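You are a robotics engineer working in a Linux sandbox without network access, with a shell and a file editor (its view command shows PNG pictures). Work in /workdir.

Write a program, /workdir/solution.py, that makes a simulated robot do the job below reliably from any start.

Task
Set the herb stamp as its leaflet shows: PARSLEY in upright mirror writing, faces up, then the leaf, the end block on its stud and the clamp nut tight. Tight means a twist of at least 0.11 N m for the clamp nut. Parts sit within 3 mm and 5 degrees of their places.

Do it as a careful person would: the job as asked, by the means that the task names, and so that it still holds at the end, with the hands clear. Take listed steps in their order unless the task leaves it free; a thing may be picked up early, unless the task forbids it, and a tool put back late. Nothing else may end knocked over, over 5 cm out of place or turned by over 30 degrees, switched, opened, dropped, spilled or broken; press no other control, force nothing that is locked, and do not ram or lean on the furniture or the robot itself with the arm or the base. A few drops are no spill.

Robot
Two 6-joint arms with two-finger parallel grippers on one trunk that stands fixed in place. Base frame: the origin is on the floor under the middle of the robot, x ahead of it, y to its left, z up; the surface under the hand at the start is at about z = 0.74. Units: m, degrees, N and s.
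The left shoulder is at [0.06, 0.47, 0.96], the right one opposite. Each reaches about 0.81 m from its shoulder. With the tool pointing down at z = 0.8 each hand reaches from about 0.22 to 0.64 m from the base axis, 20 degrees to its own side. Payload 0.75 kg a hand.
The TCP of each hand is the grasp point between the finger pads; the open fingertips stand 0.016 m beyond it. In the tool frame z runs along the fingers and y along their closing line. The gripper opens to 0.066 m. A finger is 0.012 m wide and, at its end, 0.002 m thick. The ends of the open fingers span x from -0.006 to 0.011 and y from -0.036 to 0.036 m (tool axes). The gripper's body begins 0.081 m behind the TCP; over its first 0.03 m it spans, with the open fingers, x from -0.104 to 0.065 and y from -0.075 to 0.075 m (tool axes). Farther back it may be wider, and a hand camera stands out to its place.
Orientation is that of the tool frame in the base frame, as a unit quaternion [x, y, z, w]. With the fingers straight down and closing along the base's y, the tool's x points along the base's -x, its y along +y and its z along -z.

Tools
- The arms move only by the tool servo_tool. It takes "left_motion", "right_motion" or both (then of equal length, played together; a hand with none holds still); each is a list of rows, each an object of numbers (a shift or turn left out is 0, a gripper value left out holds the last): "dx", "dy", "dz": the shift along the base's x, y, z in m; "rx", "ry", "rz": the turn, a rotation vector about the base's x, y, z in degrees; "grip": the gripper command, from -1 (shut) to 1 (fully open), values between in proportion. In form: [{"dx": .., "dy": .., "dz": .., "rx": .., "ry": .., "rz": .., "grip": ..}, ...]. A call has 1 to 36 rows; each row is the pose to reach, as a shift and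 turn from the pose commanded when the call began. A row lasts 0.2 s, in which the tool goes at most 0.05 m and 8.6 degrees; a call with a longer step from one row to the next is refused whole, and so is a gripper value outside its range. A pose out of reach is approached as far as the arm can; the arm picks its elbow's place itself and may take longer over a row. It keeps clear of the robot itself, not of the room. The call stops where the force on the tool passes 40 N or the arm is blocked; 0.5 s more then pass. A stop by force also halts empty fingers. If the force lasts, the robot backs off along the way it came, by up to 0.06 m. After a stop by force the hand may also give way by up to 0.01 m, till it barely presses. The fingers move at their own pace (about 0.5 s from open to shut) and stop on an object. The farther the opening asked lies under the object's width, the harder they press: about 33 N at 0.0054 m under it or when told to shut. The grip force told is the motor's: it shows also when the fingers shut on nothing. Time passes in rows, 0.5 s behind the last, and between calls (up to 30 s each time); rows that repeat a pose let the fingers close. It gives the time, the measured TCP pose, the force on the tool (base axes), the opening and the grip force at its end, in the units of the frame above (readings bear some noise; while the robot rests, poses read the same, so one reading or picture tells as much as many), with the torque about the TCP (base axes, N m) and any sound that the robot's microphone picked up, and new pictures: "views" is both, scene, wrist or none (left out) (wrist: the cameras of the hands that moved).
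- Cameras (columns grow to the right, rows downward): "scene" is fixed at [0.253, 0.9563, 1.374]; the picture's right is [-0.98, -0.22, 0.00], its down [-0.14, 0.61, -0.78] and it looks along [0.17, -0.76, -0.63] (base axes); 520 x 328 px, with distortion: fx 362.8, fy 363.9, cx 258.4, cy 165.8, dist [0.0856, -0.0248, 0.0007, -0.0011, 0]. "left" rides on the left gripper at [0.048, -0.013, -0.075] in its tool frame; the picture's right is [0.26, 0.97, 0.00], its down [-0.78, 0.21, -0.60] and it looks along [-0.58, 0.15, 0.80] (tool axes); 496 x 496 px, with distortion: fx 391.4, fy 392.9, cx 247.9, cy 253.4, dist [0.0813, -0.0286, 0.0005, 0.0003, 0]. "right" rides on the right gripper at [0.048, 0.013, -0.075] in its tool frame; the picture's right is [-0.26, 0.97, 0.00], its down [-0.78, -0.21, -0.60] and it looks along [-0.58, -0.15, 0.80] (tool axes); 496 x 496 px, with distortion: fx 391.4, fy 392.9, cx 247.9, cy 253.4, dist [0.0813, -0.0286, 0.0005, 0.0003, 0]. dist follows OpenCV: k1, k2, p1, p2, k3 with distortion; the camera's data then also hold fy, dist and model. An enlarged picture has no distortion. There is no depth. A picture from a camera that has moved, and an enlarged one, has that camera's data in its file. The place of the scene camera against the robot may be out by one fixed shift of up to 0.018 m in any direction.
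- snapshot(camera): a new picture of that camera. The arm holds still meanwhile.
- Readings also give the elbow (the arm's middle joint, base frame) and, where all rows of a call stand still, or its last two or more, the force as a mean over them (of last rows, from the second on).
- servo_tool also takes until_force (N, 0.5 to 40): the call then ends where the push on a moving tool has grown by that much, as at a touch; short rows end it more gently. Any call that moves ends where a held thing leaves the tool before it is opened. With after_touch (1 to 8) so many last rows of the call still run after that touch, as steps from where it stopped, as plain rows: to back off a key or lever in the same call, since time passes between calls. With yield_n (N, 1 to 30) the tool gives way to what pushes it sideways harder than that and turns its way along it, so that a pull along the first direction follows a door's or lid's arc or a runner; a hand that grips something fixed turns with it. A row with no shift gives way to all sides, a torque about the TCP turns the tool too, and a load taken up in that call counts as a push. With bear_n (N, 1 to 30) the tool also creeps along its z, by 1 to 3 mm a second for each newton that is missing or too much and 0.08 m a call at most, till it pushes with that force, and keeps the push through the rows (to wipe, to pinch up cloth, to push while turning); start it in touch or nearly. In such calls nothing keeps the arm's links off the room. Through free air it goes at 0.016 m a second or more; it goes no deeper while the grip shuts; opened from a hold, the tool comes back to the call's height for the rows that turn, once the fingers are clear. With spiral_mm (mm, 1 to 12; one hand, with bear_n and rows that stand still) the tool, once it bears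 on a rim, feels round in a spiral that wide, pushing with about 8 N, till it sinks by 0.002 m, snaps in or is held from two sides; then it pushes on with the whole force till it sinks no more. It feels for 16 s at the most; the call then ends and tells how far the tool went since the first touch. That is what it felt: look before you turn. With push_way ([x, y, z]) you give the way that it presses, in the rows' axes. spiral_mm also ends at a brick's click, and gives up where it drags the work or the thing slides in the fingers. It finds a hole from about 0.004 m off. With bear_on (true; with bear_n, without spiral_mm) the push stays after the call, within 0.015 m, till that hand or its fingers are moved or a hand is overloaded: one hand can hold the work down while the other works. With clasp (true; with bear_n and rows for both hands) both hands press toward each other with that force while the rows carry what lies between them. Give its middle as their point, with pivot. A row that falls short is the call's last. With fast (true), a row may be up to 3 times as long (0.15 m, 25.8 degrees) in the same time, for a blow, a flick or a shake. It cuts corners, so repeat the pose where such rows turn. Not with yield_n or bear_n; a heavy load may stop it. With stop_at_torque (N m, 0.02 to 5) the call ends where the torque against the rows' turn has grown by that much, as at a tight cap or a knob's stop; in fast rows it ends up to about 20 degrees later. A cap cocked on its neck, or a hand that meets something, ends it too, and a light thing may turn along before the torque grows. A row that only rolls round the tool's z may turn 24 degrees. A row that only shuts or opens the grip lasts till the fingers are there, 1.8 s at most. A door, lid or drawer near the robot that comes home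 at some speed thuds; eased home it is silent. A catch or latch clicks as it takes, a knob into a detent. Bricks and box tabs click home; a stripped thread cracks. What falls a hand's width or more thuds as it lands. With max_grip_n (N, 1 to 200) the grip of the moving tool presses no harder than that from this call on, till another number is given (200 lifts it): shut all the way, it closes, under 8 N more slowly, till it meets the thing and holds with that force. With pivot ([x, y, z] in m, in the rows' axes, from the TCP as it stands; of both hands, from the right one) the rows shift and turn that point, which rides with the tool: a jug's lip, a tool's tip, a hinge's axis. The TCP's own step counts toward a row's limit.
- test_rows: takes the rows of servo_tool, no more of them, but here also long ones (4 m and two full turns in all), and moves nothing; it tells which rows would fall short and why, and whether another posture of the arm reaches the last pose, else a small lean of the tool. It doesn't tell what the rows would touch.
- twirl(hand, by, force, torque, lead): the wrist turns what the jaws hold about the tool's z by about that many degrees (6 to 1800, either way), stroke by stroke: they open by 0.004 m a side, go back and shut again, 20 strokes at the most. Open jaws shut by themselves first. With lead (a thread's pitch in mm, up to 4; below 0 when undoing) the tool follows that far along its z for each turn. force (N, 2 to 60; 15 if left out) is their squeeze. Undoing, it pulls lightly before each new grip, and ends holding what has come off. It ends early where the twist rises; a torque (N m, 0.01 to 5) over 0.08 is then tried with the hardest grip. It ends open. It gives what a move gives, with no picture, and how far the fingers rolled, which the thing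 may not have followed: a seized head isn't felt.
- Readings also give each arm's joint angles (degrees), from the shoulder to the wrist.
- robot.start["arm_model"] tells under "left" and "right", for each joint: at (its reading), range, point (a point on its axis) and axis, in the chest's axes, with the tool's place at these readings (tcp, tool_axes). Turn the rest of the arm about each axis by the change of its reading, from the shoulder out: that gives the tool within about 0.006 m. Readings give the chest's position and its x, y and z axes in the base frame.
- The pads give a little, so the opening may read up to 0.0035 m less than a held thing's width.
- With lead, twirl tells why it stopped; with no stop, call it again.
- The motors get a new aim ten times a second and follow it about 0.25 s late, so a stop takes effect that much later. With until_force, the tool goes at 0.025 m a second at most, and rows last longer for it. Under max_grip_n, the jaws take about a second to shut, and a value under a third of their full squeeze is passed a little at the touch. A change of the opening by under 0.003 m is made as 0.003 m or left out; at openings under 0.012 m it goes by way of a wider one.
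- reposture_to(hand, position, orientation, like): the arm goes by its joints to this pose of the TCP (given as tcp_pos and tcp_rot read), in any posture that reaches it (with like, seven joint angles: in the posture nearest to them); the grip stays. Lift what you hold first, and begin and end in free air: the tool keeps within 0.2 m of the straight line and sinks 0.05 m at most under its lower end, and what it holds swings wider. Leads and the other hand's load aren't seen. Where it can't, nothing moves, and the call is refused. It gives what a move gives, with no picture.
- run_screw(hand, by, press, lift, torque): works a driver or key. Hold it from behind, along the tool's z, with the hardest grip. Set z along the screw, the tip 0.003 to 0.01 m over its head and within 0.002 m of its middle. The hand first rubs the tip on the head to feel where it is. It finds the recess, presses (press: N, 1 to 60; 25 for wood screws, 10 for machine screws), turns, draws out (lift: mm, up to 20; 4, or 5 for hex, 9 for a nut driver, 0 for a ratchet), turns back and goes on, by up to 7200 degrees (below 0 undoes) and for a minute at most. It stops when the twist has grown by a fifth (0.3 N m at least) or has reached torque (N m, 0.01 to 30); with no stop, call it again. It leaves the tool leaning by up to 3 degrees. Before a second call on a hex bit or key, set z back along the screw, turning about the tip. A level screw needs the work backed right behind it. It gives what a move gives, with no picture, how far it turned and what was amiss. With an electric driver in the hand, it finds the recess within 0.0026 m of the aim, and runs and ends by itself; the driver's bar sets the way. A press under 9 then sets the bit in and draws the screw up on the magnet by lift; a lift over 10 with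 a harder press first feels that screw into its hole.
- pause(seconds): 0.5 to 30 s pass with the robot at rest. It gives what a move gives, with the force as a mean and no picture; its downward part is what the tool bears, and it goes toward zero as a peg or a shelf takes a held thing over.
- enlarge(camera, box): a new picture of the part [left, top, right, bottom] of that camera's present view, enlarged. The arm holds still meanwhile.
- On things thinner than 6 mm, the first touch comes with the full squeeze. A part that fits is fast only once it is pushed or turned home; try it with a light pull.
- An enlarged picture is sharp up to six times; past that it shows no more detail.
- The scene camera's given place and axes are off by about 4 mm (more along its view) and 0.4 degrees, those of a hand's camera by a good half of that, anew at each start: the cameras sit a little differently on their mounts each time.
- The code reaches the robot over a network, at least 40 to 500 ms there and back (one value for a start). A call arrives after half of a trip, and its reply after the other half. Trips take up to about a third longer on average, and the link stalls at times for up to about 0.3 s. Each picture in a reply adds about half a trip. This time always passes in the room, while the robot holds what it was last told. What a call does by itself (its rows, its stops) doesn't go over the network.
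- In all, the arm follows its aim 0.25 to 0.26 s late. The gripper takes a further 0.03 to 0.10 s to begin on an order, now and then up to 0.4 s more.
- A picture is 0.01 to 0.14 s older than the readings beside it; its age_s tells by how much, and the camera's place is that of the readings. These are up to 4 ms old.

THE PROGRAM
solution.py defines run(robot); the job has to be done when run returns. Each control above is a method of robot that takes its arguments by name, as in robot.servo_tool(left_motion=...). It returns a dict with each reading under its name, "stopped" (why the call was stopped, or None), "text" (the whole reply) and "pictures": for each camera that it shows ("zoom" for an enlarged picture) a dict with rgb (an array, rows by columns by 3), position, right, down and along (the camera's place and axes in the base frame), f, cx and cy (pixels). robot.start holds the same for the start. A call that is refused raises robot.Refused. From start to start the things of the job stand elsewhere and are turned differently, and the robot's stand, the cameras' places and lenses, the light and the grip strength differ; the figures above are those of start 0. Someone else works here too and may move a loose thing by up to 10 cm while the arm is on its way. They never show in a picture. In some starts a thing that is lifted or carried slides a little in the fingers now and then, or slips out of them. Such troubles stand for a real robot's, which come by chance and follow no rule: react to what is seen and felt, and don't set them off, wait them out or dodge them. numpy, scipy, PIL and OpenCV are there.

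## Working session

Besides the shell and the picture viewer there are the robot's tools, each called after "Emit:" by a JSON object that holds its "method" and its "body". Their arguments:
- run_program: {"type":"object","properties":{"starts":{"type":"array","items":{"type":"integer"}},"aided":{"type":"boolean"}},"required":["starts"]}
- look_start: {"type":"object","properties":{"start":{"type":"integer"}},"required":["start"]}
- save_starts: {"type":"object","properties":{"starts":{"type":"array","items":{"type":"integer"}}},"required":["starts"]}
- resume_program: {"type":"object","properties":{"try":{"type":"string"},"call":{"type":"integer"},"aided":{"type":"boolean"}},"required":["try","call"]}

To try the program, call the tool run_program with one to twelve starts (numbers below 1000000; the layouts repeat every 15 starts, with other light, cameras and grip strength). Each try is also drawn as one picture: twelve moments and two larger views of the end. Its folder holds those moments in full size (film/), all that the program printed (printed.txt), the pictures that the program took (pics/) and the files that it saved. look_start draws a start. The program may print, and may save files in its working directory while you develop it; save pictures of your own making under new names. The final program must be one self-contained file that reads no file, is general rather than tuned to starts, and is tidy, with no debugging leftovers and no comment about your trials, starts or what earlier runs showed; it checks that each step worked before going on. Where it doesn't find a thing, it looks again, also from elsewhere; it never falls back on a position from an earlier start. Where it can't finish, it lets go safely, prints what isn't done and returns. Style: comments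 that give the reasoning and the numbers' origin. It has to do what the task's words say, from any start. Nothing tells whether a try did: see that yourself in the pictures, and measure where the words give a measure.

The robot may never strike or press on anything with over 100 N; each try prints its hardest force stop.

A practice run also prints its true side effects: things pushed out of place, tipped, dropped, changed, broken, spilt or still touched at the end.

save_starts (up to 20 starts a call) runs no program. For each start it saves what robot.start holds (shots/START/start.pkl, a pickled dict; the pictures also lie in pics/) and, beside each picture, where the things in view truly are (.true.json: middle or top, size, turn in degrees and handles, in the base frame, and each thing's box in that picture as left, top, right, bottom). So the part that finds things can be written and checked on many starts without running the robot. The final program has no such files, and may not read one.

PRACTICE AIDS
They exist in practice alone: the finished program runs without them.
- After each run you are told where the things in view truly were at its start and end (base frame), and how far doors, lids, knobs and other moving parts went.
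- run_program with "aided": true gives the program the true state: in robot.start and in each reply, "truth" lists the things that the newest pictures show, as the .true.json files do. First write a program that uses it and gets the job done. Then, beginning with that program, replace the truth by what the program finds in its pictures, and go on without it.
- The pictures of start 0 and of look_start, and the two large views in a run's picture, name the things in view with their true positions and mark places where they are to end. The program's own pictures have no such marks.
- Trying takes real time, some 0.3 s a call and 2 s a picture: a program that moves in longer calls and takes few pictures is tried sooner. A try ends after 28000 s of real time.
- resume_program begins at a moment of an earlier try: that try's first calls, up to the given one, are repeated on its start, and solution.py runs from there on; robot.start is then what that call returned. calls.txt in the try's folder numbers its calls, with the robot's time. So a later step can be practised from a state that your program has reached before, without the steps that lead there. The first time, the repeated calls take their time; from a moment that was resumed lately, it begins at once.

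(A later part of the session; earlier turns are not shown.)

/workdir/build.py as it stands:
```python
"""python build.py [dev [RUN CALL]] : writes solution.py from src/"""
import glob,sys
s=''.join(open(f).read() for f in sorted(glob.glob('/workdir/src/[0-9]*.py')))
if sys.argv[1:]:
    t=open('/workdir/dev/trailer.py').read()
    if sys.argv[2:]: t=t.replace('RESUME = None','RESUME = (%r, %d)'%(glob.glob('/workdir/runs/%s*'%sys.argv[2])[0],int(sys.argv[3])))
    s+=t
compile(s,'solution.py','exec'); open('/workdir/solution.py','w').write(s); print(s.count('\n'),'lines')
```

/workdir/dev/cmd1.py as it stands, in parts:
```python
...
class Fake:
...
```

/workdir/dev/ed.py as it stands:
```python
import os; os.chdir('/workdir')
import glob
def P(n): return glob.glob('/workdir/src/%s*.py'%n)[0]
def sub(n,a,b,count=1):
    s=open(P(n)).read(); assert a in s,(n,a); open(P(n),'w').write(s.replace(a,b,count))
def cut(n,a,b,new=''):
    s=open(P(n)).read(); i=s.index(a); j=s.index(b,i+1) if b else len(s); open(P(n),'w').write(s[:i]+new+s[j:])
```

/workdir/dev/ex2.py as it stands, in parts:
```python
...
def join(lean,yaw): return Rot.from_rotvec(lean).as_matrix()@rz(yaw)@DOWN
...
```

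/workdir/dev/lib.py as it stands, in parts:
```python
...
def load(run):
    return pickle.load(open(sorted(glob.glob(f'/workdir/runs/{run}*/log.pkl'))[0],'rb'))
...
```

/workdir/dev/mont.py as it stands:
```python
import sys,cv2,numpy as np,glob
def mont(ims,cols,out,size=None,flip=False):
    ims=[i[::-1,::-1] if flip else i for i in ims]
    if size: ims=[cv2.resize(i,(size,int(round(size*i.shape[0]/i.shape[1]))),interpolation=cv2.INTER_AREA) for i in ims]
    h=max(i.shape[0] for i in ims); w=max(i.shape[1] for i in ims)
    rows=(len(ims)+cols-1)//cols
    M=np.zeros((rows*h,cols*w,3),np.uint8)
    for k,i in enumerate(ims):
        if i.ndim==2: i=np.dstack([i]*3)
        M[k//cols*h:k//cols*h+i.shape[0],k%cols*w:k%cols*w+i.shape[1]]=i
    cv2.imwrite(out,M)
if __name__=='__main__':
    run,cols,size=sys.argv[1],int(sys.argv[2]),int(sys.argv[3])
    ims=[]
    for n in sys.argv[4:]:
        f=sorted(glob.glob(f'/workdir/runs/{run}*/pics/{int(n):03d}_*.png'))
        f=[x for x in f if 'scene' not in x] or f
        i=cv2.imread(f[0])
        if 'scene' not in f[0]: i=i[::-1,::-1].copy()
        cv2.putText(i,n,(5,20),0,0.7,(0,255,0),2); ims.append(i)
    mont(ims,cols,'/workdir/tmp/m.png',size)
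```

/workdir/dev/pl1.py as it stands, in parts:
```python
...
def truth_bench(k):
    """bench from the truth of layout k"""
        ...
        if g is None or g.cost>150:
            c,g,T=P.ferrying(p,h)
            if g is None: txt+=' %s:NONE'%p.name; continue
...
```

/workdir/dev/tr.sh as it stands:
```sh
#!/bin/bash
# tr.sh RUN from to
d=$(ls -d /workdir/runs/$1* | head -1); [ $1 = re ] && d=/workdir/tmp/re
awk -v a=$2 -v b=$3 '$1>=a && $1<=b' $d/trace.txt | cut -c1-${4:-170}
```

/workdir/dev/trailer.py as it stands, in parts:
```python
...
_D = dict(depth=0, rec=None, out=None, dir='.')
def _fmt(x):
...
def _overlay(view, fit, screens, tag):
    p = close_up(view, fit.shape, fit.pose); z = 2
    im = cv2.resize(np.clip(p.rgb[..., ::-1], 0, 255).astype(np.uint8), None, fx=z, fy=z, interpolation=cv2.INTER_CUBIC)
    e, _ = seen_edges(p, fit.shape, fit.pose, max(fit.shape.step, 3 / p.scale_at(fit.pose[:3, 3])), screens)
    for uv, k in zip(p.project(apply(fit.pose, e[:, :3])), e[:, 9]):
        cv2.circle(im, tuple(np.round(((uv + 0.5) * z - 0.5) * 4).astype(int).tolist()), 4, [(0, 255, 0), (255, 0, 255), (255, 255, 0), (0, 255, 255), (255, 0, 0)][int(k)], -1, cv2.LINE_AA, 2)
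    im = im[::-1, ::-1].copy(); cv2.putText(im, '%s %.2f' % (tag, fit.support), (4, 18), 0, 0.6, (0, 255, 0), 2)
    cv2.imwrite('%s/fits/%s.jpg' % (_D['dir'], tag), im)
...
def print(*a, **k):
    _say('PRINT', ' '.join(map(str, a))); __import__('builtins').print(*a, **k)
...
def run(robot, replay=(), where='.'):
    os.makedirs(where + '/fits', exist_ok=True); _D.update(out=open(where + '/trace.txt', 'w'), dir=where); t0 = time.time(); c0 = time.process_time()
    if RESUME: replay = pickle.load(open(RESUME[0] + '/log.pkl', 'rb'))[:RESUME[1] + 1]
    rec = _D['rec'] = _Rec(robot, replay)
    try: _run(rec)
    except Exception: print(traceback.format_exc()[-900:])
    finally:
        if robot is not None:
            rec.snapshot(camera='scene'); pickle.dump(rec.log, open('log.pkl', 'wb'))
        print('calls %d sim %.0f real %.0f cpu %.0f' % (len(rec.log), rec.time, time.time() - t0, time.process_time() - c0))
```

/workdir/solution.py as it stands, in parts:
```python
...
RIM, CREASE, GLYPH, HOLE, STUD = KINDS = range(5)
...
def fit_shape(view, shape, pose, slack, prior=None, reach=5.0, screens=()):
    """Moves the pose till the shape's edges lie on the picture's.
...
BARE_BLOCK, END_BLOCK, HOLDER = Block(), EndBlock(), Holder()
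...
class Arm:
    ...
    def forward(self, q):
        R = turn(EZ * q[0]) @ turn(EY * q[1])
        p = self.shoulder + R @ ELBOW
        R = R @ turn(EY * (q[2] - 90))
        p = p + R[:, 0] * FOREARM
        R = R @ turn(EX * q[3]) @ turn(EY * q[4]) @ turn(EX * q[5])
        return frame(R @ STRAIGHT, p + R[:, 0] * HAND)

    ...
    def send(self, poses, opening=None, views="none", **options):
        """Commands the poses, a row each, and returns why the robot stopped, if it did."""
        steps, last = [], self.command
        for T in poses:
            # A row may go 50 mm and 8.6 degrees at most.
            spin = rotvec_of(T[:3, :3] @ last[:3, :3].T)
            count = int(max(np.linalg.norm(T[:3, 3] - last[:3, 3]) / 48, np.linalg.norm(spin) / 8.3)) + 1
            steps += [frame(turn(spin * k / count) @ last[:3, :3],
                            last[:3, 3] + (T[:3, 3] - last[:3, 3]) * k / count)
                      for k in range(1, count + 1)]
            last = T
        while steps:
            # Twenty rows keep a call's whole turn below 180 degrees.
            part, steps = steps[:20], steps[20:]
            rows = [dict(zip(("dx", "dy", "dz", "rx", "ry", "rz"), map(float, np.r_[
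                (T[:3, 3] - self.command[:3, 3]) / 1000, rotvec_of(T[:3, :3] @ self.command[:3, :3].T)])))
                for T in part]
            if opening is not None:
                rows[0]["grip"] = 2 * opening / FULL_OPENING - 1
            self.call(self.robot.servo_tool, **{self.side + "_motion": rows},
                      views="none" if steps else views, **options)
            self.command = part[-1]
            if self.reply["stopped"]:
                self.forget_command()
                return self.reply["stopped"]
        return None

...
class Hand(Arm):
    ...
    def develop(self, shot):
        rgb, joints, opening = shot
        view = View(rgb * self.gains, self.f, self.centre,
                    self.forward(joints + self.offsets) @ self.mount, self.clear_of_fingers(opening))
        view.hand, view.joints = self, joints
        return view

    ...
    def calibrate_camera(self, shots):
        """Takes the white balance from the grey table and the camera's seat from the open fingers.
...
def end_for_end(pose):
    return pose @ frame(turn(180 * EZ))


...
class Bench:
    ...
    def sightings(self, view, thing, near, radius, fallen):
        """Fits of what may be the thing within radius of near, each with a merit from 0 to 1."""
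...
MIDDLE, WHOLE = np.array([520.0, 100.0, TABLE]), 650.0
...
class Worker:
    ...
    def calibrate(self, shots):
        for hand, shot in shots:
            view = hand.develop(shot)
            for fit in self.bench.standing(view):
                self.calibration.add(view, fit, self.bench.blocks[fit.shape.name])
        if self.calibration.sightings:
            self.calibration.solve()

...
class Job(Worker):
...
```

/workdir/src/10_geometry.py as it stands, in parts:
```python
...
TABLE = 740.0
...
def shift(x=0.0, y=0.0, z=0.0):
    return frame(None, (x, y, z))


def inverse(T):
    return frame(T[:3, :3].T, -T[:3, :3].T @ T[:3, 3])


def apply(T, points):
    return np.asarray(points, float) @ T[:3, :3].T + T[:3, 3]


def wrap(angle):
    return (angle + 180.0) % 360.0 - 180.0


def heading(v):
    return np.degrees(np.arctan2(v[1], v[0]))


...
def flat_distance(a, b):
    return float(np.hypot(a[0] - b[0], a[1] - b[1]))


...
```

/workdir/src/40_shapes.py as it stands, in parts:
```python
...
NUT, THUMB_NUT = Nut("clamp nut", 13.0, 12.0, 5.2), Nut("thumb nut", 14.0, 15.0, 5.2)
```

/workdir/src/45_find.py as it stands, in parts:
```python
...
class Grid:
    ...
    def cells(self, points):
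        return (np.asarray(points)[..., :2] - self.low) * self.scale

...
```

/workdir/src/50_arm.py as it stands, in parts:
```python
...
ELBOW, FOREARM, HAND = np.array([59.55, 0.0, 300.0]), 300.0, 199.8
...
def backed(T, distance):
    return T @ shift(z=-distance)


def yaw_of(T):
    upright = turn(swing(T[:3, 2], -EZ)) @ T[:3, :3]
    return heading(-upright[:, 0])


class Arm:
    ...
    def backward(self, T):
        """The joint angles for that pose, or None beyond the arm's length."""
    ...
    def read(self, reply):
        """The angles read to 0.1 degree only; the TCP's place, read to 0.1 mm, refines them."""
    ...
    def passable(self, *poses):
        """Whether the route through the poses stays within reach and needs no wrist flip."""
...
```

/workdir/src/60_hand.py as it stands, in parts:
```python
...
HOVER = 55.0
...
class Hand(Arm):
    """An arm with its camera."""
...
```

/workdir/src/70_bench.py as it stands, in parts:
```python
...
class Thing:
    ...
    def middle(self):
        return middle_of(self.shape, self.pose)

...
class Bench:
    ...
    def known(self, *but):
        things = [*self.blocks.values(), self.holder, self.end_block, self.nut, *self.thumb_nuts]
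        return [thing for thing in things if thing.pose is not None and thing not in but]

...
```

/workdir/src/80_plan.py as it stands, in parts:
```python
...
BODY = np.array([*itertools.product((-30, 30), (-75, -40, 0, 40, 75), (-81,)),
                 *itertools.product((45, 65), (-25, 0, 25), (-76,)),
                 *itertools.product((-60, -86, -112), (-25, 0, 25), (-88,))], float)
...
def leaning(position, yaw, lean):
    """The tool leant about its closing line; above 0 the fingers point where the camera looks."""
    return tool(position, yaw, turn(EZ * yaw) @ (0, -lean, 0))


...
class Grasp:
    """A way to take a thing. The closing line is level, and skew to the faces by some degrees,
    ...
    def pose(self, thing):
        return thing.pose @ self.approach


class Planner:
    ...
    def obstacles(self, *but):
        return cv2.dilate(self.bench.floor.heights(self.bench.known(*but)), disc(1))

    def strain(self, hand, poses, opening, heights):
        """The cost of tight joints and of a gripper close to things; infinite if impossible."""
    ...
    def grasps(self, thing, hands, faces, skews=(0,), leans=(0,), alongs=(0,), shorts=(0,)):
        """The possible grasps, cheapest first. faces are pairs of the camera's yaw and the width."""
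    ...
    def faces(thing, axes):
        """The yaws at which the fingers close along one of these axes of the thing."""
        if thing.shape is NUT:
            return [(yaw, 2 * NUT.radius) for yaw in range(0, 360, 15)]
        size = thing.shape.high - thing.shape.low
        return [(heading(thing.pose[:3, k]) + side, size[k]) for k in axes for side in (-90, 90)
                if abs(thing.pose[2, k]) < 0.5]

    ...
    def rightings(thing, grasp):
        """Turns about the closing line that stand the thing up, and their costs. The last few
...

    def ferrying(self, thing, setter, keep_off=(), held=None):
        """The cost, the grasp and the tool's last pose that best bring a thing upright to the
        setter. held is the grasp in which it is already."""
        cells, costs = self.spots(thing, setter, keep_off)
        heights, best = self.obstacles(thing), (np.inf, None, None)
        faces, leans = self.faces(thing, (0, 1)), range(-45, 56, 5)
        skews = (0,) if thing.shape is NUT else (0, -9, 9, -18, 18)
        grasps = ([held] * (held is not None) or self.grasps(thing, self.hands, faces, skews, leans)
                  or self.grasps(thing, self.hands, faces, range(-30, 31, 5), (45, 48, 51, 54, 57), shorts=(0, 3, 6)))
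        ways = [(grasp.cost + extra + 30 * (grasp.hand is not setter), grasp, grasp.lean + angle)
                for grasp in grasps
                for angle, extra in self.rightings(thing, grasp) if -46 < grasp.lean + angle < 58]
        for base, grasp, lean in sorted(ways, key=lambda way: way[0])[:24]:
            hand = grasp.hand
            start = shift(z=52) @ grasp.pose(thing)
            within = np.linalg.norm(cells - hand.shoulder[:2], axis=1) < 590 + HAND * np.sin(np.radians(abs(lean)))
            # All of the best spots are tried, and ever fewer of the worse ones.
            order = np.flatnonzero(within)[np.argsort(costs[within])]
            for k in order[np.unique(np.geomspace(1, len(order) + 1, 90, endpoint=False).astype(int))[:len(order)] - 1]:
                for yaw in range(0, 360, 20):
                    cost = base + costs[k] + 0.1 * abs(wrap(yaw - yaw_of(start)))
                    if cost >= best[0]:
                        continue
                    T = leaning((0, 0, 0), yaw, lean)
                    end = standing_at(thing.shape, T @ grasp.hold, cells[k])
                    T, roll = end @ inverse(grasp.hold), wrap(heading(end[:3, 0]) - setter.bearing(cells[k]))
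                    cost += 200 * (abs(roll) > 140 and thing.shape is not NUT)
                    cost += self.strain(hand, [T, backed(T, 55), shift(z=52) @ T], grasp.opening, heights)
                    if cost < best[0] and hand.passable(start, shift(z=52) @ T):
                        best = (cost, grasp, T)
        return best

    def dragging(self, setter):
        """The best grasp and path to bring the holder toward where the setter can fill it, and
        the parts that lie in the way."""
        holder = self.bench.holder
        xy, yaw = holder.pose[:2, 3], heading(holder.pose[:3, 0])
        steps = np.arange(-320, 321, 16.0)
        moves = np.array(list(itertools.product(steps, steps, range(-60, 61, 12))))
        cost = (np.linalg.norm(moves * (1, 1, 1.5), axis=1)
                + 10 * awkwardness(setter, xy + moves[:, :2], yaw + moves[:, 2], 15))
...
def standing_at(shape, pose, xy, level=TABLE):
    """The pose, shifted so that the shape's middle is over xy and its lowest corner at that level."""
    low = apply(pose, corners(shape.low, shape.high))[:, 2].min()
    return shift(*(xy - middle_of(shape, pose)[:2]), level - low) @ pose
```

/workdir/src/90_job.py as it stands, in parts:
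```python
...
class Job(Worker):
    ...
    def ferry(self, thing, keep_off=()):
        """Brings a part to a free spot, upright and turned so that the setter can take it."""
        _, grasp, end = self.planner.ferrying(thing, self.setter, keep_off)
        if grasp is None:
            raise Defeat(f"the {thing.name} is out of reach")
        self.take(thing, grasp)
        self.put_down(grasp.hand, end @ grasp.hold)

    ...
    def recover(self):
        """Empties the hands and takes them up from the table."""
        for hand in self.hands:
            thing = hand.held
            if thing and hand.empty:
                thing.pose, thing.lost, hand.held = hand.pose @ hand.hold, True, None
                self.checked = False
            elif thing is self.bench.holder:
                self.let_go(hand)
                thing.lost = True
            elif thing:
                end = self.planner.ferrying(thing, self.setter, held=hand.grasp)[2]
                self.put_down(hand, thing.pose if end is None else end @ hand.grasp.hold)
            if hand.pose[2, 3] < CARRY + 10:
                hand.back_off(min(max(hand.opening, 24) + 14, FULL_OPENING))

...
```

```bash
cd /workdir/dev && cat > pl2.py <<'E'
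from pl1 import *
start=pickle.load(open('/workdir/shots/0/start.pkl','rb')); H=[Hand(Fake(start),s) for s in('left','right')]
B=truth_bench(7); P=Planner(B,H); t=B.blocks['S']; print(np.round(t.pose,2))
print([(p.name,np.round(p.middle[:2])) for p in B.known() if flat_distance(p.middle,t.middle)<170])
gs=P.grasps(t,H,P.faces(t,(0,1)),(0,-9,9,-18,18),range(-45,56,5))
for g in gs:
    for a,e in P.rightings(t,g):
        if -46<g.lean+a<58: print(g.hand.side,g.lean,g.skew,round(g.cost),round(g.lean+a), round(yaw_of(g.pose(t))),np.round(g.hand.backward(g.pose(t))))
print(sorted({(g.hand.side,round(yaw_of(Grasp(g.hand,t,(yaw_of(g.pose(t))-g.skew,17),0,0,0,0).pose(t))),g.lean) for g in gs if abs(g.lean)>=25}))
for h in H:
  for face in P.faces(t,(0,1)):
    for lean in (-35,-30,-25,35,45):
        g=Grasp(h,t,face,0,lean,0,0); T=g.pose(t); q=h.backward(T); print(h.side,round(face[0]),lean,None if q is None else np.round(q),round(apply(T,BODY)[:,2].min()-TABLE),P.rightings(t,g)[0][0].round())
E
OMP_NUM_THREADS=1 python pl2.py
```

```text
[[ 3.4000e-01 -0.0000e+00  9.4000e-01  4.5702e+02]
 [ 9.4000e-01  0.0000e+00 -3.4000e-01  1.6909e+02]
 [ 0.0000e+00  1.0000e+00  0.0000e+00  7.5100e+02]
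 [ 0.0000e+00  0.0000e+00  0.0000e+00  1.0000e+00]]
[('S', array([471., 164.])), ('F', array([487., 113.]))]
[('left', -20, 25), ('left', -20, 30), ('left', -20, 35), ('left', -20, 40), ('left', -20, 45), ('left', -20, 50), ('left', 160, -40), ('left', 160, -35), ('left', 160, -30), ('left', 160, -25)]
left -20 -35 None 26 90.0
left -20 -30 None 39 90.0
left -20 -25 [-34.  72.  29.  -6. 103. -14.] 51 90.0
left -20 35 [-42.  36. 108.  77.  13. -95.] 48 90.0
left -20 45 [ -43.   37.  114.  129.   21. -147.] 30 90.0
left 160 -35 [-42.  36. 109.  80.  12.  82.] 26 -90.0
left 160 -30 [-41.  36. 105.  46.  14. 117.] 39 -90.0
left 160 -25 [-40.  37. 101.  25.  20. 138.] 51 -90.0
left 160 35 None 48 -90.0
left 160 45 None 30 -90.0
right -20 -35 None 26 90.0
right -20 -30 None 39 90.0
right -20 -25 None 51 90.0
right -20 35 None 48 90.0
right -20 45 None 30 90.0
right 160 -35 None 26 -90.0
right 160 -30 None 39 -90.0
right 160 -25 None 51 -90.0
right 160 35 None 48 -90.0
right 160 45 None 30 -90.0
```

```bash
cd /workdir/dev && python - <<'E'
from ed import *
cut('80','    def ferrying(self','    def dragging','''    def ferrying(self, thing, setter, keep_off=(), held=None):
        """The grasp and the tool's last pose that best bring a thing upright to the setter, or
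        else lay it so that it can be stood up next. held is a grasp that it is in already."""
        faces, leans = self.faces(thing, (0, 1)), range(-45, 56, 5)
        skews = (0,) if thing.shape is NUT else (0, -9, 9, -18, 18)
        grasps = [held] if held else (
            self.grasps(thing, self.hands, faces, skews, leans)
            or self.grasps(thing, self.hands, faces, range(-30, 31, 5), (45, 48, 51, 54, 57), shorts=(0, 3, 6)))
        spots = self.spots(thing, setter, keep_off)
        for turns in (self.rightings, lambda *_: [(0, 0)]):
            ways = [(grasp.cost + extra + 30 * (grasp.hand is not setter), grasp, grasp.lean + angle)
                    for grasp in grasps for angle, extra in turns(thing, grasp) if -46 < grasp.lean + angle < 58]
            best = (np.inf, None, None)
            for way in sorted(ways, key=lambda way: way[0])[:24]:
                best = self.placing(thing, setter, *way, *spots, best)
            if best[1]:
                break
        return best[1:]

    def placing(self, thing, setter, base, grasp, lean, cells, costs, best):
        """Improves on the best (cost, grasp, last pose) by putting the thing down at that lean."""
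        hand, heights = grasp.hand, self.obstacles(thing)
        start = shift(z=52) @ grasp.pose(thing)
        within = np.linalg.norm(cells - hand.shoulder[:2], axis=1) < 590 + HAND * np.sin(np.radians(abs(lean)))
        # All of the best spots are tried, and ever fewer of the worse ones.
        order = np.flatnonzero(within)[np.argsort(costs[within])]
        ranks = np.unique(np.geomspace(1, len(order) + 1, 90, endpoint=False).astype(int))[:len(order)]
        for k, yaw in itertools.product(order[ranks - 1], range(0, 360, 20)):
            cost = base + costs[k] + 0.1 * abs(wrap(yaw - yaw_of(start)))
            if cost >= best[0]:
                continue
            end = standing_at(thing.shape, leaning((0, 0, 0), yaw, lean) @ grasp.hold, cells[k])
            T, bearing = end @ inverse(grasp.hold), setter.bearing(cells[k])
            if end[2, 2] < 0.7:
                # A lying block is easiest to stand up when its face is toward the shoulder.
                cost += abs(wrap(heading(-end[:3, 2]) - bearing))
            elif thing.shape is not NUT:
                cost += 200 * (abs(wrap(heading(end[:3, 0]) - bearing)) > 140)
            cost += self.strain(hand, [T, backed(T, HOVER), shift(z=52) @ T], grasp.opening, heights)
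            if cost < best[0] and hand.passable(start, shift(z=52) @ T):
                best = (cost, grasp, T)
        return best

''')
sub('90','_, grasp, end = self.planner.ferrying(thing, self.setter, keep_off)','grasp, end = self.planner.ferrying(thing, self.setter, keep_off)')
sub('90','held=hand.grasp)[2]','held=hand.grasp)[1]')
s=open('dev/pl1.py').read().replace("c,g,T=P.ferrying(p,h)","g,T=P.ferrying(p,h); c=g.cost if g else 0"); open('dev/pl1.py','w').write(s)
E
OMP_NUM_THREADS=1 python pl1.py 7; cd ..; python build.py dev
```

```text
7 right costs [1397, 315] ferries 3 drag by right lean 0 along 0 way [] awk 0 t 3 P:r20/30 R:r0/0 S:l0/0(up 0.00) leaf:l25/37 t 7
2174 lines
```

Emit:
{"method": "run_program", "body": {"starts": [7,0], "aided": true}}

```text
start 7: the program ran to its end; ended at 2066 s after 681 calls; force stops 0; side effects: st p is still touched; picture: runs/023_start7/film.png
truly, at the start (base frame, m): stamp holder middle [0.564, -0.29, 0.758], turned 82.0 degrees; letter e block middle [0.331, -0.143, 0.755], turned 56.0 degrees; letter s block middle [0.471, 0.164, 0.751], turned 70.0 degrees; letter a block middle [0.523, -0.143, 0.755], turned -93.0 degrees; letter p block middle [0.579, -0.133, 0.755], turned 1.0 degrees; leaf block middle [0.651, 0.208, 0.755], turned 134.0 degrees; letter y block middle [0.38, -0.125, 0.755], turned -43.0 degrees; letter r block middle [0.473, -0.216, 0.755], turned -145.0 degrees; letter l block middle [0.449, -0.077, 0.755], turned -6.0 degrees; end block middle [0.429, -0.374, 0.748], turned 29.0 degrees; clamp nut middle [0.436, -0.308, 0.746], turned 119.0 degrees; thumb nut middle [0.444, -0.52, 0.747], turned -90.0 degrees; thumb nut middle [0.514, -0.51, 0.747],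 turned -90.0 degrees; press screw middle [0.619, -0.51, 0.776], turned -90.0 degrees; screw holder middle [0.619, -0.51, 0.757], turned -90.0 degrees; letter f block middle [0.487, 0.113, 0.763], turned -90.0 degrees
truly, at the end (base frame, m): stamp holder middle [0.534, -0.303, 0.758], turned 93.0 degrees; letter s block middle [0.471, 0.164, 0.751], turned 70.0 degrees; letter a block middle [0.523, -0.143, 0.755], turned -93.0 degrees; letter p block middle [0.533, -0.356, 0.761], turned 4.0 degrees; leaf block middle [0.651, 0.208, 0.755], turned 134.0 degrees; letter l block middle [0.449, -0.077, 0.755], turned -6.0 degrees; end block middle [0.429, -0.374, 0.748], turned 29.0 degrees; clamp nut middle [0.436, -0.308, 0.746], turned 119.0 degrees; press screw middle [0.619, -0.51, 0.776], turned -90.0 degrees; screw holder middle [0.619, -0.51, 0.757], turned -90.0 degrees; leaflet middle [0.824, -0.212, 0.873], turned -87.0 degrees; letter v block middle [0.591, -0.013, 0.763], turned -90.0 degrees; leaflet middle [0.833, -0.655, 0.873], turned -90.0 degrees; letter t block middle [0.539, 0.029, 0.763], turned -90.0 degrees; letter board middle [0.539, 0.05, 0.746], turned -90.0 degrees
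ble: a pose is out of reach
Trouble: a pose is out of reach
Trouble: a pose is out of reach
Trouble: a pose is out of reach
Trouble: a pose is out of reach
Trouble: a pose is out of reach
Trouble: a pose is out of reach
Trouble: a pose is out of reach
Trouble: a pose is out of reach
Trouble: a pose is out of reach
Trouble: a pose is out of reach
Trouble: a pose is out of reach
Trouble: a pose is out of reach
Trouble: a pose is out of reach
Trouble: a pose is out of reach
Trouble: a pose is out of reach
Trouble: a pose is out of reach
Trouble: a pose is out of reach
Trouble: a pose is out of reach
Trouble: a pose is out of reach
Trouble: a pose is out of reach
Trouble: a pose is out of reach
Trouble: a pose is out of reach
Trouble: a pose is out of reach
Trouble: a pose is out of reach
Trouble: a pose is out of reach
Trouble: a pose is out of reach
Trouble: a pose is out of reach
Trouble: a pose is out of reach
Trouble: a pose is out of reach
Trouble: a pose is out of reach
Trouble: a pose is out of reach
Trouble: a pose is out of reach
Trouble: a pose is out of reach
Trouble: a pose is out of reach
Trouble: a pose is out of reach
Trouble: a pose is out of reach
Trouble: a pose is out of reach
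Trouble: a pose is out of reach
Trouble: a pose is out of reach
Trouble: a pose is out of reach
Trouble: a pose is out of reach
Trouble: a pose is out of reach
Trouble: a pose is out of reach
Trouble: a pose is out of reach
Trouble: a pose is out of reach
Trouble: a pose is out of reach
Trouble: a pose is out of reach
Trouble: a pose is out of reach
Trouble: a pose is out of reach
Trouble: a pose is out of reach
Trouble: a pose is out of reach
Trouble: a pose is out of reach
Trouble: a pose is out of reach
Trouble: a pose is out of reach
Trouble: a pose is out of reach
Trouble: a pose is out of reach
Trouble: a pose is out of reach
Trouble: a pose is out of reach
Trouble: a pose is out of reach
Trouble: a pose is out of reach
Trouble: a pose is out of reach
Trouble: a pose is out of reach
Trouble: a pose is out of reach
Trouble: a pose is out of reach
Trouble: a pose is out of reach
Trouble: a pose is out of reach
Trouble: a pose is out of reach
Trouble: a pose is out of reach
Trouble: a pose is out of reach
Trouble: a pose is out of reach
Not done, as too much went wrong. Still to be set: P, A, R, S, L, E, Y, leaf, end block, clamp nut
Trouble: a pose is out of reach
Trouble: a pose is out of reach
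Trouble: a pose is out of reach
calls 682 sim 2065 real 1255 cpu 722

start 0: the program ran to its end; ended at 1127 s after 469 calls; force stops 0; side effects: none; picture: runs/023_start0/film.png
truly, at the start (base frame, m): stamp holder middle [0.312, 0.169, 0.758], turned -68.0 degrees; letter e block middle [0.596, 0.322, 0.755], turned 114.0 degrees; letter s block middle [0.563, 0.14, 0.755], turned 133.0 degrees; letter a block middle [0.551, 0.321, 0.755], turned -51.0 degrees; letter p block middle [0.635, 0.216, 0.762], turned -150.0 degrees; leaf block middle [0.503, 0.617, 0.755], turned -22.0 degrees; letter y block middle [0.432, 0.089, 0.755], turned 146.0 degrees; letter r block middle [0.489, 0.276, 0.755], turned 113.0 degrees; letter l block middle [0.538, 0.21, 0.755], turned -138.0 degrees; end block middle [0.481, 0.178, 0.748], turned 108.0 degrees; clamp nut middle [0.496, -0.024, 0.746], turned -22.0 degrees; letter t block middle [0.539, 0.429, 0.763], turned -90.0 degrees; letter f block middle [0.487, 0.513, 0.763], turned -90.0 degrees; letter board middle [0.539, 0.45, 0.746], turned -90.0 degrees; letter v block middle [0.591, 0.387, 0.763], turned -90.0 degrees; thumb nut middle [0.444, -0.12, 0.747], turned -90.0 degrees
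truly, at the end (base frame, m): stamp holder middle [0.312, 0.168, 0.758], turned -68.0 degrees; letter e block middle [0.312, 0.169, 0.763], turned -68.0 degrees; letter s block middle [0.325, 0.137, 0.763], turned -68.0 degrees; letter a block middle [0.337, 0.106, 0.763], turned -68.0 degrees; letter p block middle [0.344, 0.09, 0.763], turned -68.0 degrees; leaf block middle [0.3, 0.201, 0.763], turned -68.0 degrees; letter y block middle [0.306, 0.185, 0.763], turned -68.0 degrees; letter r block middle [0.331, 0.122, 0.763], turned -68.0 degrees; letter l block middle [0.319, 0.153, 0.763], turned -68.0 degrees; end block middle [0.286, 0.235, 0.756], turned -69.0 degrees; clamp nut middle [0.281, 0.245, 0.77], turned -123.0 degrees; square die middle [0.464, -0.57, 0.747], turned -90.0 degrees; letter f block middle [0.487, 0.513, 0.763], turned -90.0 degrees; clover die middle [0.459, -0.49, 0.747], turned -90.0 degrees; ribbon die middle [0.449, -0.41, 0.747], turned -90.0 degrees; letter t block middle [0.539, 0.429, 0.763], turned -90.0 degrees
Trouble: the fingers missed the S
Trouble: the fingers missed the S
Trouble: the fingers missed the S
Trouble: the fingers missed the S
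Trouble: the fingers missed the S
Trouble: the E is not where it was
Looking for the E
Trouble: the leaf lies otherwise than it seemed to
Trouble: the clamp nut is not where it was
Looking for the clamp nut
Trouble: the clamp nut is not where it was
Looking for the clamp nut
Trouble: the clamp nut is not where it was
Looking for the clamp nut
Trouble: the clamp nut is not where it was
Looking for the clamp nut
The clamp nut took a twist of 0.23 N m
The stamp is set and the clamp nut is tight.
calls 470 sim 1127 real 445 cpu 74
```

```bash
cd /workdir && grep -n "PRINT\|STOP" runs/023_start7/trace.txt | head -24 | cut -c1-170; echo; bash dev/tr.sh 023_start7 0 200 150 | grep -v "track \|move " | head -70
```

```text
142: 100 PRINT Trouble: the P is not in its place
145: 100   PRINT Looking for the P
157: 111 PRINT Trouble: the P is not where it was
160: 111   PRINT Looking for the P
198: 153   PRINT Looking for the S
242: 207 PRINT Trouble: the S is not where it was
247: 209   PRINT Looking for the S
256: 217 PRINT Trouble: the S is not where it was
259: 217   PRINT Looking for the S
301: 264 PRINT Trouble: the S is not where it was
304: 264   PRINT Looking for the S
347: 312 PRINT Trouble: the S is not where it was
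350: 312   PRINT Looking for the S
426: 400 PRINT Trouble: the S lies otherwise than it seemed to
432: 403 PRINT Trouble: the S is not where it was
437: 405   PRINT Looking for the S
483: 456 PRINT Trouble: the S is not where it was
488: 458   PRINT Looking for the S
498: 469 PRINT Trouble: the S is not where it was
503: 471   PRINT Looking for the S
512: 480 PRINT Trouble: the S is not where it was
515: 480   PRINT Looking for the S
528: 495 PRINT Trouble: the S is not where it was
531: 495   PRINT Looking for the S

   0  survey 980.00
   0   look_over [520. 100. 740.] 650.00 980.00
   1     renewed left [288.1 22.1 1040.2|y-0.3 l1.2] 1.80
   4     renewed right [449.7 -338.6 1006.6|y0.3 l1.2] 11.50
  32    offsets left [ 0.4 -0.3  0.3  0.4  0.1  0.9] [0.5 0.4 0.7 0.3 0.7 0.4]
  32    offsets right [ 0.3 -0.1  0.2 -1.8 -1.1 -1.5] [0.4 0.5 0.7 0.5 0.7 0.3]
  32  holder [ 568.8 -290.7  744.8] y-99 up1.0 true [ 564 -290  758] y82 t0
  32  P [ 585.3 -134.3  753.5] y1 up1.0 true [ 579 -133  755] y1 t0
  32  A [ 527.6 -143.8  754.9] y-94 up1.0 true [ 523 -143  755] y-93 t0
  32  R [ 476.5 -217.3  753.5] y-145 up1.0 true [ 473 -216  755] y-145 t0
  32  S [470.1 164.5 755.9] y-109 up0.0 true [471 164 751] y70 t90
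  32  L [452.8 -78.3 757.6] y-7 up1.0 true [449 -77 755] y-6 t0
  32  E [ 335.3 -140.4  751.8] y58 up1.0 true [ 331 -143  755] y56 t0
  32  Y [ 384.5 -124.1  753.6] y-42 up1.0 true [ 380 -125  755] y-43 t0
  32  leaf [654.8 212.7 754. ] y134 up1.0 true [651 208 755] y134 t0
  32  end block [ 431.  -375.4  746.3] y28 up1.0 true [ 429 -374  748] y29 t0
  32  clamp nut [ 439.9 -312.2  738.4] y0 up1.0 true [ 436 -308  746] y119 t0
  32 choose_setter
  32 bring_holder
  32  take holder grasp(right w38 lean0 skew0 along0 cost0)
  36    seen holder [ 566.9 -297.3  748.3] y-98.2 true [ 564 -290  758] y82 t0
  38    seen holder [ 567.1 -297.5  748.4] y-98.3 true [ 564 -290  758] y82 t0
  42    grip 0 w37.8 f29 [567.0 -298.4 758.8|y-98.3 l0.1]
  43  let_go right
  44    grip 56.00 w55.9 f0 [536.4 -293.1 759.4|y-86.8 l0.3]
  46   seen holder [ 536.8 -293.1  748.3] y-87.2 true [ 533 -286  758] y94 t0
  46 inspect
  48   seen holder [ 535.8 -288.   748.1] y-87.1 true [ 533 -286  758] y94 t0
  48 ferry P
  48  take P grasp(right w22 lean-20 skew0 along0 cost30)
  52    seen P [ 583.7 -135.9  755. ] y0.2 true [ 579 -133  755] y1 t0
  54    seen P [ 583.5 -136.   755.3] y0.6 true [ 579 -133  755] y1 t0
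  57    grip 0 w21.0 f28 [581.0 -135.0 767.1|y-179.3 l20.1]
  57  put_down right [456.0 -140.0 740.0|-0.0 -0.0 0.0]
  59    hold [6.4 -0.0 -25.3|-1.2 19.7 178.6] w21.0 at [457.7 -139.1 794.9|-0.5 -0.7 -1.1] true [ 453 -137  809] y-1 t2
  60   let_go right
  61     grip 40.00 w39.9 f0 [455.1 -140.5 767.1|y-179.0 l19.8]
  63    seen P [ 457.  -140.1  754.7] y-0.2 true [ 452 -139  755] y0 t0
  63 set_part P grasp(right w22 lean0 skew0 along0 cost0)
  63  take P grasp(right w22 lean0 skew0 along0 cost0)
  66    seen P [ 455.4 -139.9  755.3] y-0.6 true [ 452 -139  755] y0 t0
  68    seen P [ 455.5 -140.3  755.8] y-0.2 true [ 452 -139  755] y0 t0
  69    grip 0 w21.0 f29 [455.0 -140.3 770.3|y-0.4 l0.2]
  69  set_block P
  69   line_up [77.5 1.8 20.0|6.0 0.0 0.0] (2.50 1.20 2.00)
  72     hold [0.3 -0.1 -30.8|-0.1 1.0 -0.2] w21.0 at [541.2 -362.8 792.8|5.9 1.2 -87.2] true [ 536 -360  808] y-87 t6
  72     seen holder [ 537.1 -288.   748.8] y-87.1 true [ 533 -286  758] y94 t0
  73     rel [69.7 3.5 26.3|6.7 0.4 0.5]
  74     hold [0.3 -0.1 -30.8|-0.1 1.0 -0.2] w21.0 at [544.4 -357.2 767.2|6.8 0.5 -86.5] true [ 539 -355  787] y-89 t25
  74     seen holder [ 537.1 -288.   748.5] y-87.0 true [ 533 -286  758] y94 t0
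  80    rel [68.2 3.3 14.3|6.4 0.5 0.8]
  81    rel [73.0 -4.0 4.4|-1.0 -0.1 0.7]
  82    hold [0.3 -0.1 -30.8|-0.1 1.0 -0.2] w21.0 at [537.1 -361.1 744.8|-1.0 -0.1 -86.3] true [ 534 -356  769] y-82 t63
  82    rel [73.0 -3.8 4.3|-1.0 -0.1 0.7]
  83    rel [83.8 -1.1 4.8|-0.1 0.2 0.4]
  83  let_go right
  84    grip 40.00 w39.9 f0 [543.9 -391.8 776.1|y-88.3 l1.4]
  85 inspect
  86   renewed right [543.2 -414.8 821.7|y-90.4 l2.6] 244.40
  88   renewed right [541.2 -258.8 830.5|y-89.4 l2.1] 248.70
  90   seen holder [ 537.1 -288.8  748.2] y-86.8 true [ 535 -303  758] y94 t0
  90   sits P False
  91   renewed right [541.5 -258.6 832.5|y-89.1 l2.0] 253.60
  93   renewed right [541.7 -214.4 829.1|y-89.1 l1.5] 257.20
  95   seen holder [ 536.7 -290.1  747.3] y-86.8 true [ 535 -303  758] y94 t0
  95   sits P False
  96   renewed right [542.2 -213.6 832.3|y-88.9 l1.8] 262.00
  98   renewed right [541.3 -337.8 833.5|y-89.4 l1.8] 265.80
 100   seen holder [ 538.  -292.9  748.7] y-86.8 true [ 535 -303  758] y94 t0
 100   sits P False
```

View /workdir/runs/023_start7/film.png

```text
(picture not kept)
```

```bash
cd /workdir && cat dev/fits.py; ls runs/023_start7/pics | head -24 | grep png | tr '\n' ' '; cd dev; python fits.py 023_start7 4 400 36:holder 46:holder 48:holder 72:holder 74:P 90:holder 207 217
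```

```text
"""python fits.py RUN cols size n n n : montage of overlays -> tmp/m.png"""
import sys,glob,cv2
from mont import mont
d='/workdir/tmp/re' if sys.argv[1]=='re' else glob.glob('/workdir/runs/%s*'%sys.argv[1])[0]
F=[f for n in sys.argv[4:] for f in sorted(glob.glob(d+'/fits/%04d_%s*'%(int(n.split(':')[0]),(n.split(':')+[''])[1])))]
mont([cv2.imread(f) for f in F],int(sys.argv[2]),'/workdir/tmp/m.png',int(sys.argv[3]))
000_left.png 000_right.png 000_scene.png 008_right.png 010_right.png 013_right.png 016_right.png 019_right.png 025_left.png 028_left.png 030_left.png 033_left.png 
```

View /workdir/tmp/m.png

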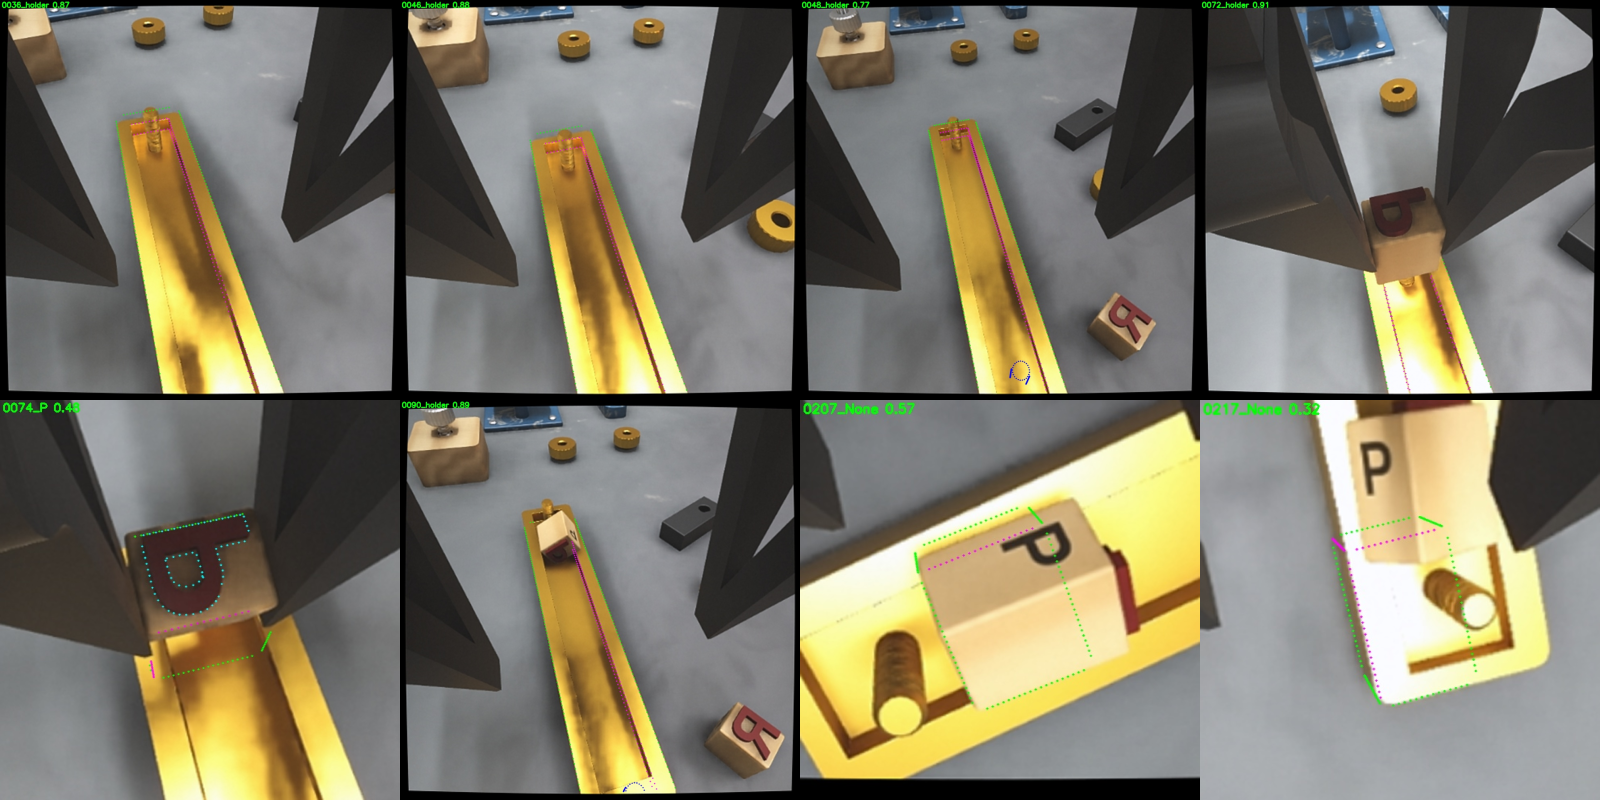

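```bash
cd /workdir/dev && cat > ctx.py <<'E'
"""helpers: replay a run up to a call, keeping the job and all views"""
import glob,sys,pickle,os,io,contextlib
sys.path.insert(0,'/workdir/dev')
exec(compile(''.join(open(f).read() for f in sorted(glob.glob('/workdir/src/[0-9]*.py')))+open('/workdir/dev/trailer.py').read(),'/workdir/solution.py','exec'))
from mont import mont
from builtins import print as say
def load(run): return pickle.load(open(glob.glob('/workdir/runs/%s*'%run)[0]+'/log.pkl','rb'))
class Fake:
    Refused=RuntimeError
    def __init__(s,start): s.start=start
def shots_of(L,hands):
    out={}
    for i,(n,k,r) in enumerate(L):
        for h in hands:
            if n=='servo_tool' and h.side in r.get('pictures',{}):
                h.read(r); rgb=r['pictures'][h.side]['rgb'].astype(np.float32)
                out[i]=(h,(np.clip(cv2.remap(rgb,*h.straighten,cv2.INTER_CUBIC),0,255),h.joints,h.opening))
    return out
def prepared(run):
    """job with calibrated hands, and a function for the view of each call"""
    L=load(run); _D.update(out=open(os.devnull,'w'),dir='/workdir/tmp/re'); _D['rec']=type('R',(),dict(log=[0],truth={}))()
    job=Job(Fake(L[0][2])); S=shots_of(L,job.hands); f='/workdir/tmp/cal_%s.pkl'%run
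    first=[i for i in S if S[i][0].forward(S[i][1][1])[2,3]>940]; first=[i for k,i in enumerate(first) if i==sorted(S)[k]]
    if os.path.exists(f):
        for h,v in zip(job.hands,pickle.load(open(f,'rb'))): h.mount,h.gains,h.offsets=v
    else:
        for h in job.hands: h.calibrate_camera([S[i][1] for i in first if S[i][0] is h])
        job.calibrate([S[i] for i in first]); pickle.dump([(h.mount,h.gains,h.offsets) for h in job.hands],open(f,'wb'))
    return job,L,first,lambda i:S[i][0].develop(S[i][1])
def truth_at(L,i):
    T={}
    for n,k,r in L[:i+1]:
        for t in r.get('truth') or []: T[t['name']]=t
    return T
def drawn(view,fit,tag='',screens=()):
    _overlay(view,fit,screens,'x'); im=cv2.imread('/workdir/tmp/re/fits/x.jpg'); cv2.putText(im,tag,(4,50),0,0.9,(0,255,255),2); return im
E
cat > t1.py <<'E'
from ctx import *
job,L,first,V=prepared('023_start7'); b=job.bench; ims=[]
for i in first:
    v=V(i)
    for f in b.sightings(v,b.holder,MIDDLE,WHOLE,False)[:1]:
        o=fit_shape(v,HOLDER,end_for_end(f.pose),(30,30,30,2,2,10),reach=3.0)
        say(i,_fmt(f.pose),'merit %.2f seen %.2f stud %.2f other %.2f'%(f.merit,f.seen,f.by_kind[STUD],o.by_kind[STUD])); ims.append(drawn(v,f,str(i)))
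mont(ims,3,'/workdir/tmp/m.png',500)
E
OMP_NUM_THREADS=1 python t1.py
```

```text
Traceback (most recent call last):
  File "/workdir/dev/t1.py", line 7, in <module>
    say(i,_fmt(f.pose),'merit %.2f seen %.2f stud %.2f other %.2f'%(f.merit,f.seen,f.by_kind[STUD],o.by_kind[STUD])); ims.append(drawn(v,f,str(i)))
          ^^^^
NameError: name '_fmt' is not defined
```

View /workdir/tmp/m.png

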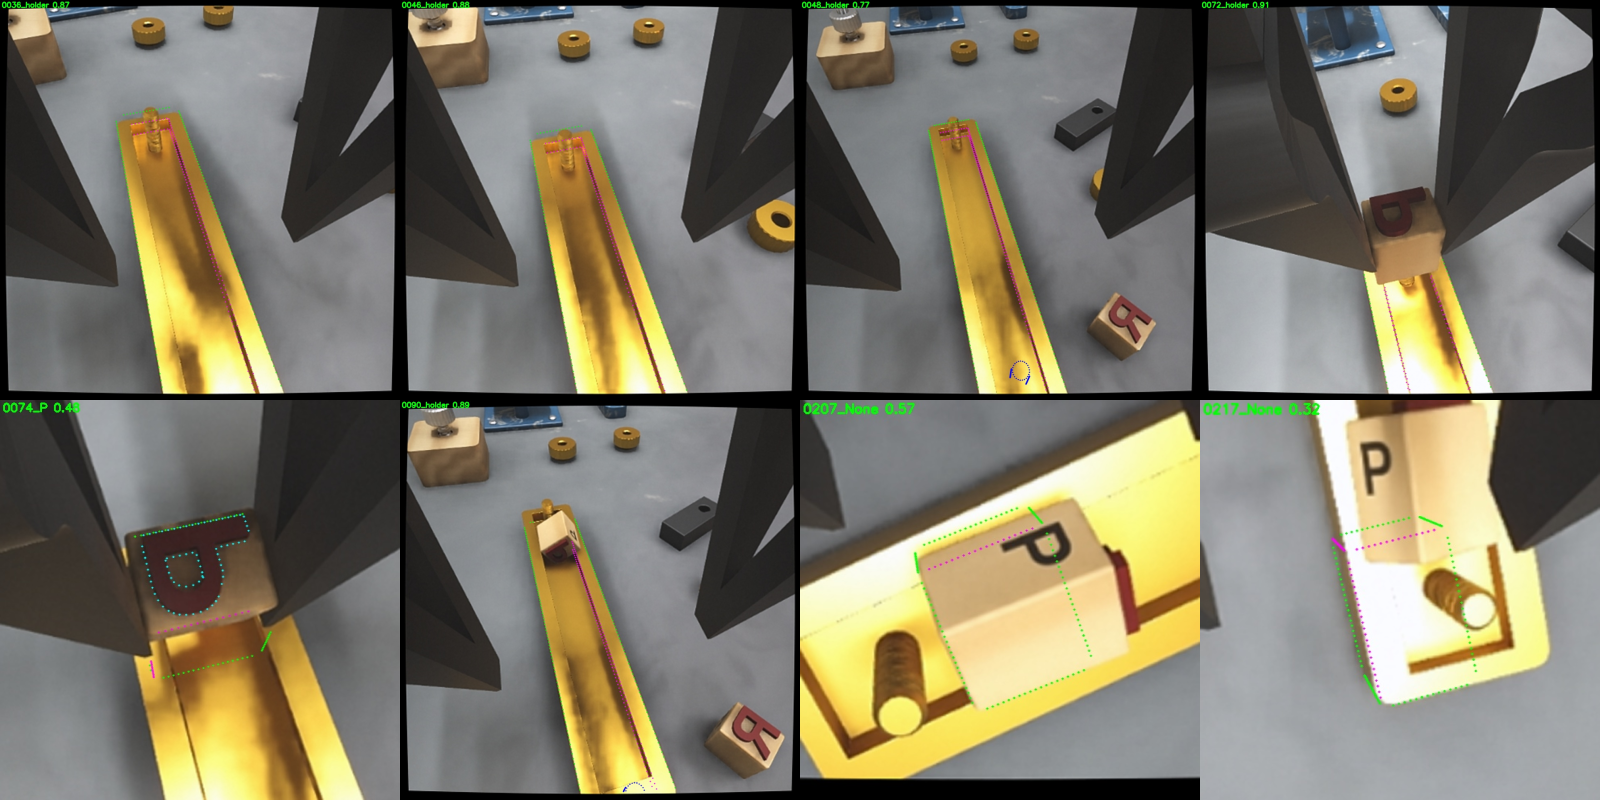

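```bash
cd /workdir/dev && echo 'fmt=_fmt; D=_D' >> ctx.py && sed -i 's/_fmt/fmt/' t1.py && OMP_NUM_THREADS=1 python t1.py
```

```text
8 [569.0 -290.9 736.8|1.9 -0.8 -98.7] merit 0.83 seen 0.79 stud 0.31 other 0.00
```

```bash
cd /workdir/dev && python - <<'E'
import cv2,numpy as np,glob
from mont import mont
a=cv2.imread('/workdir/tmp/m.png')[:,:500]
ims=[a]+[cv2.imread('/workdir/runs/023_start7/pics/%03d_right.png'%n)[::-1,::-1].copy() for n in (8,10,13,16,19)]
mont(ims,3,'/workdir/tmp/m.png',450)
E
```

```text
(no output)
```

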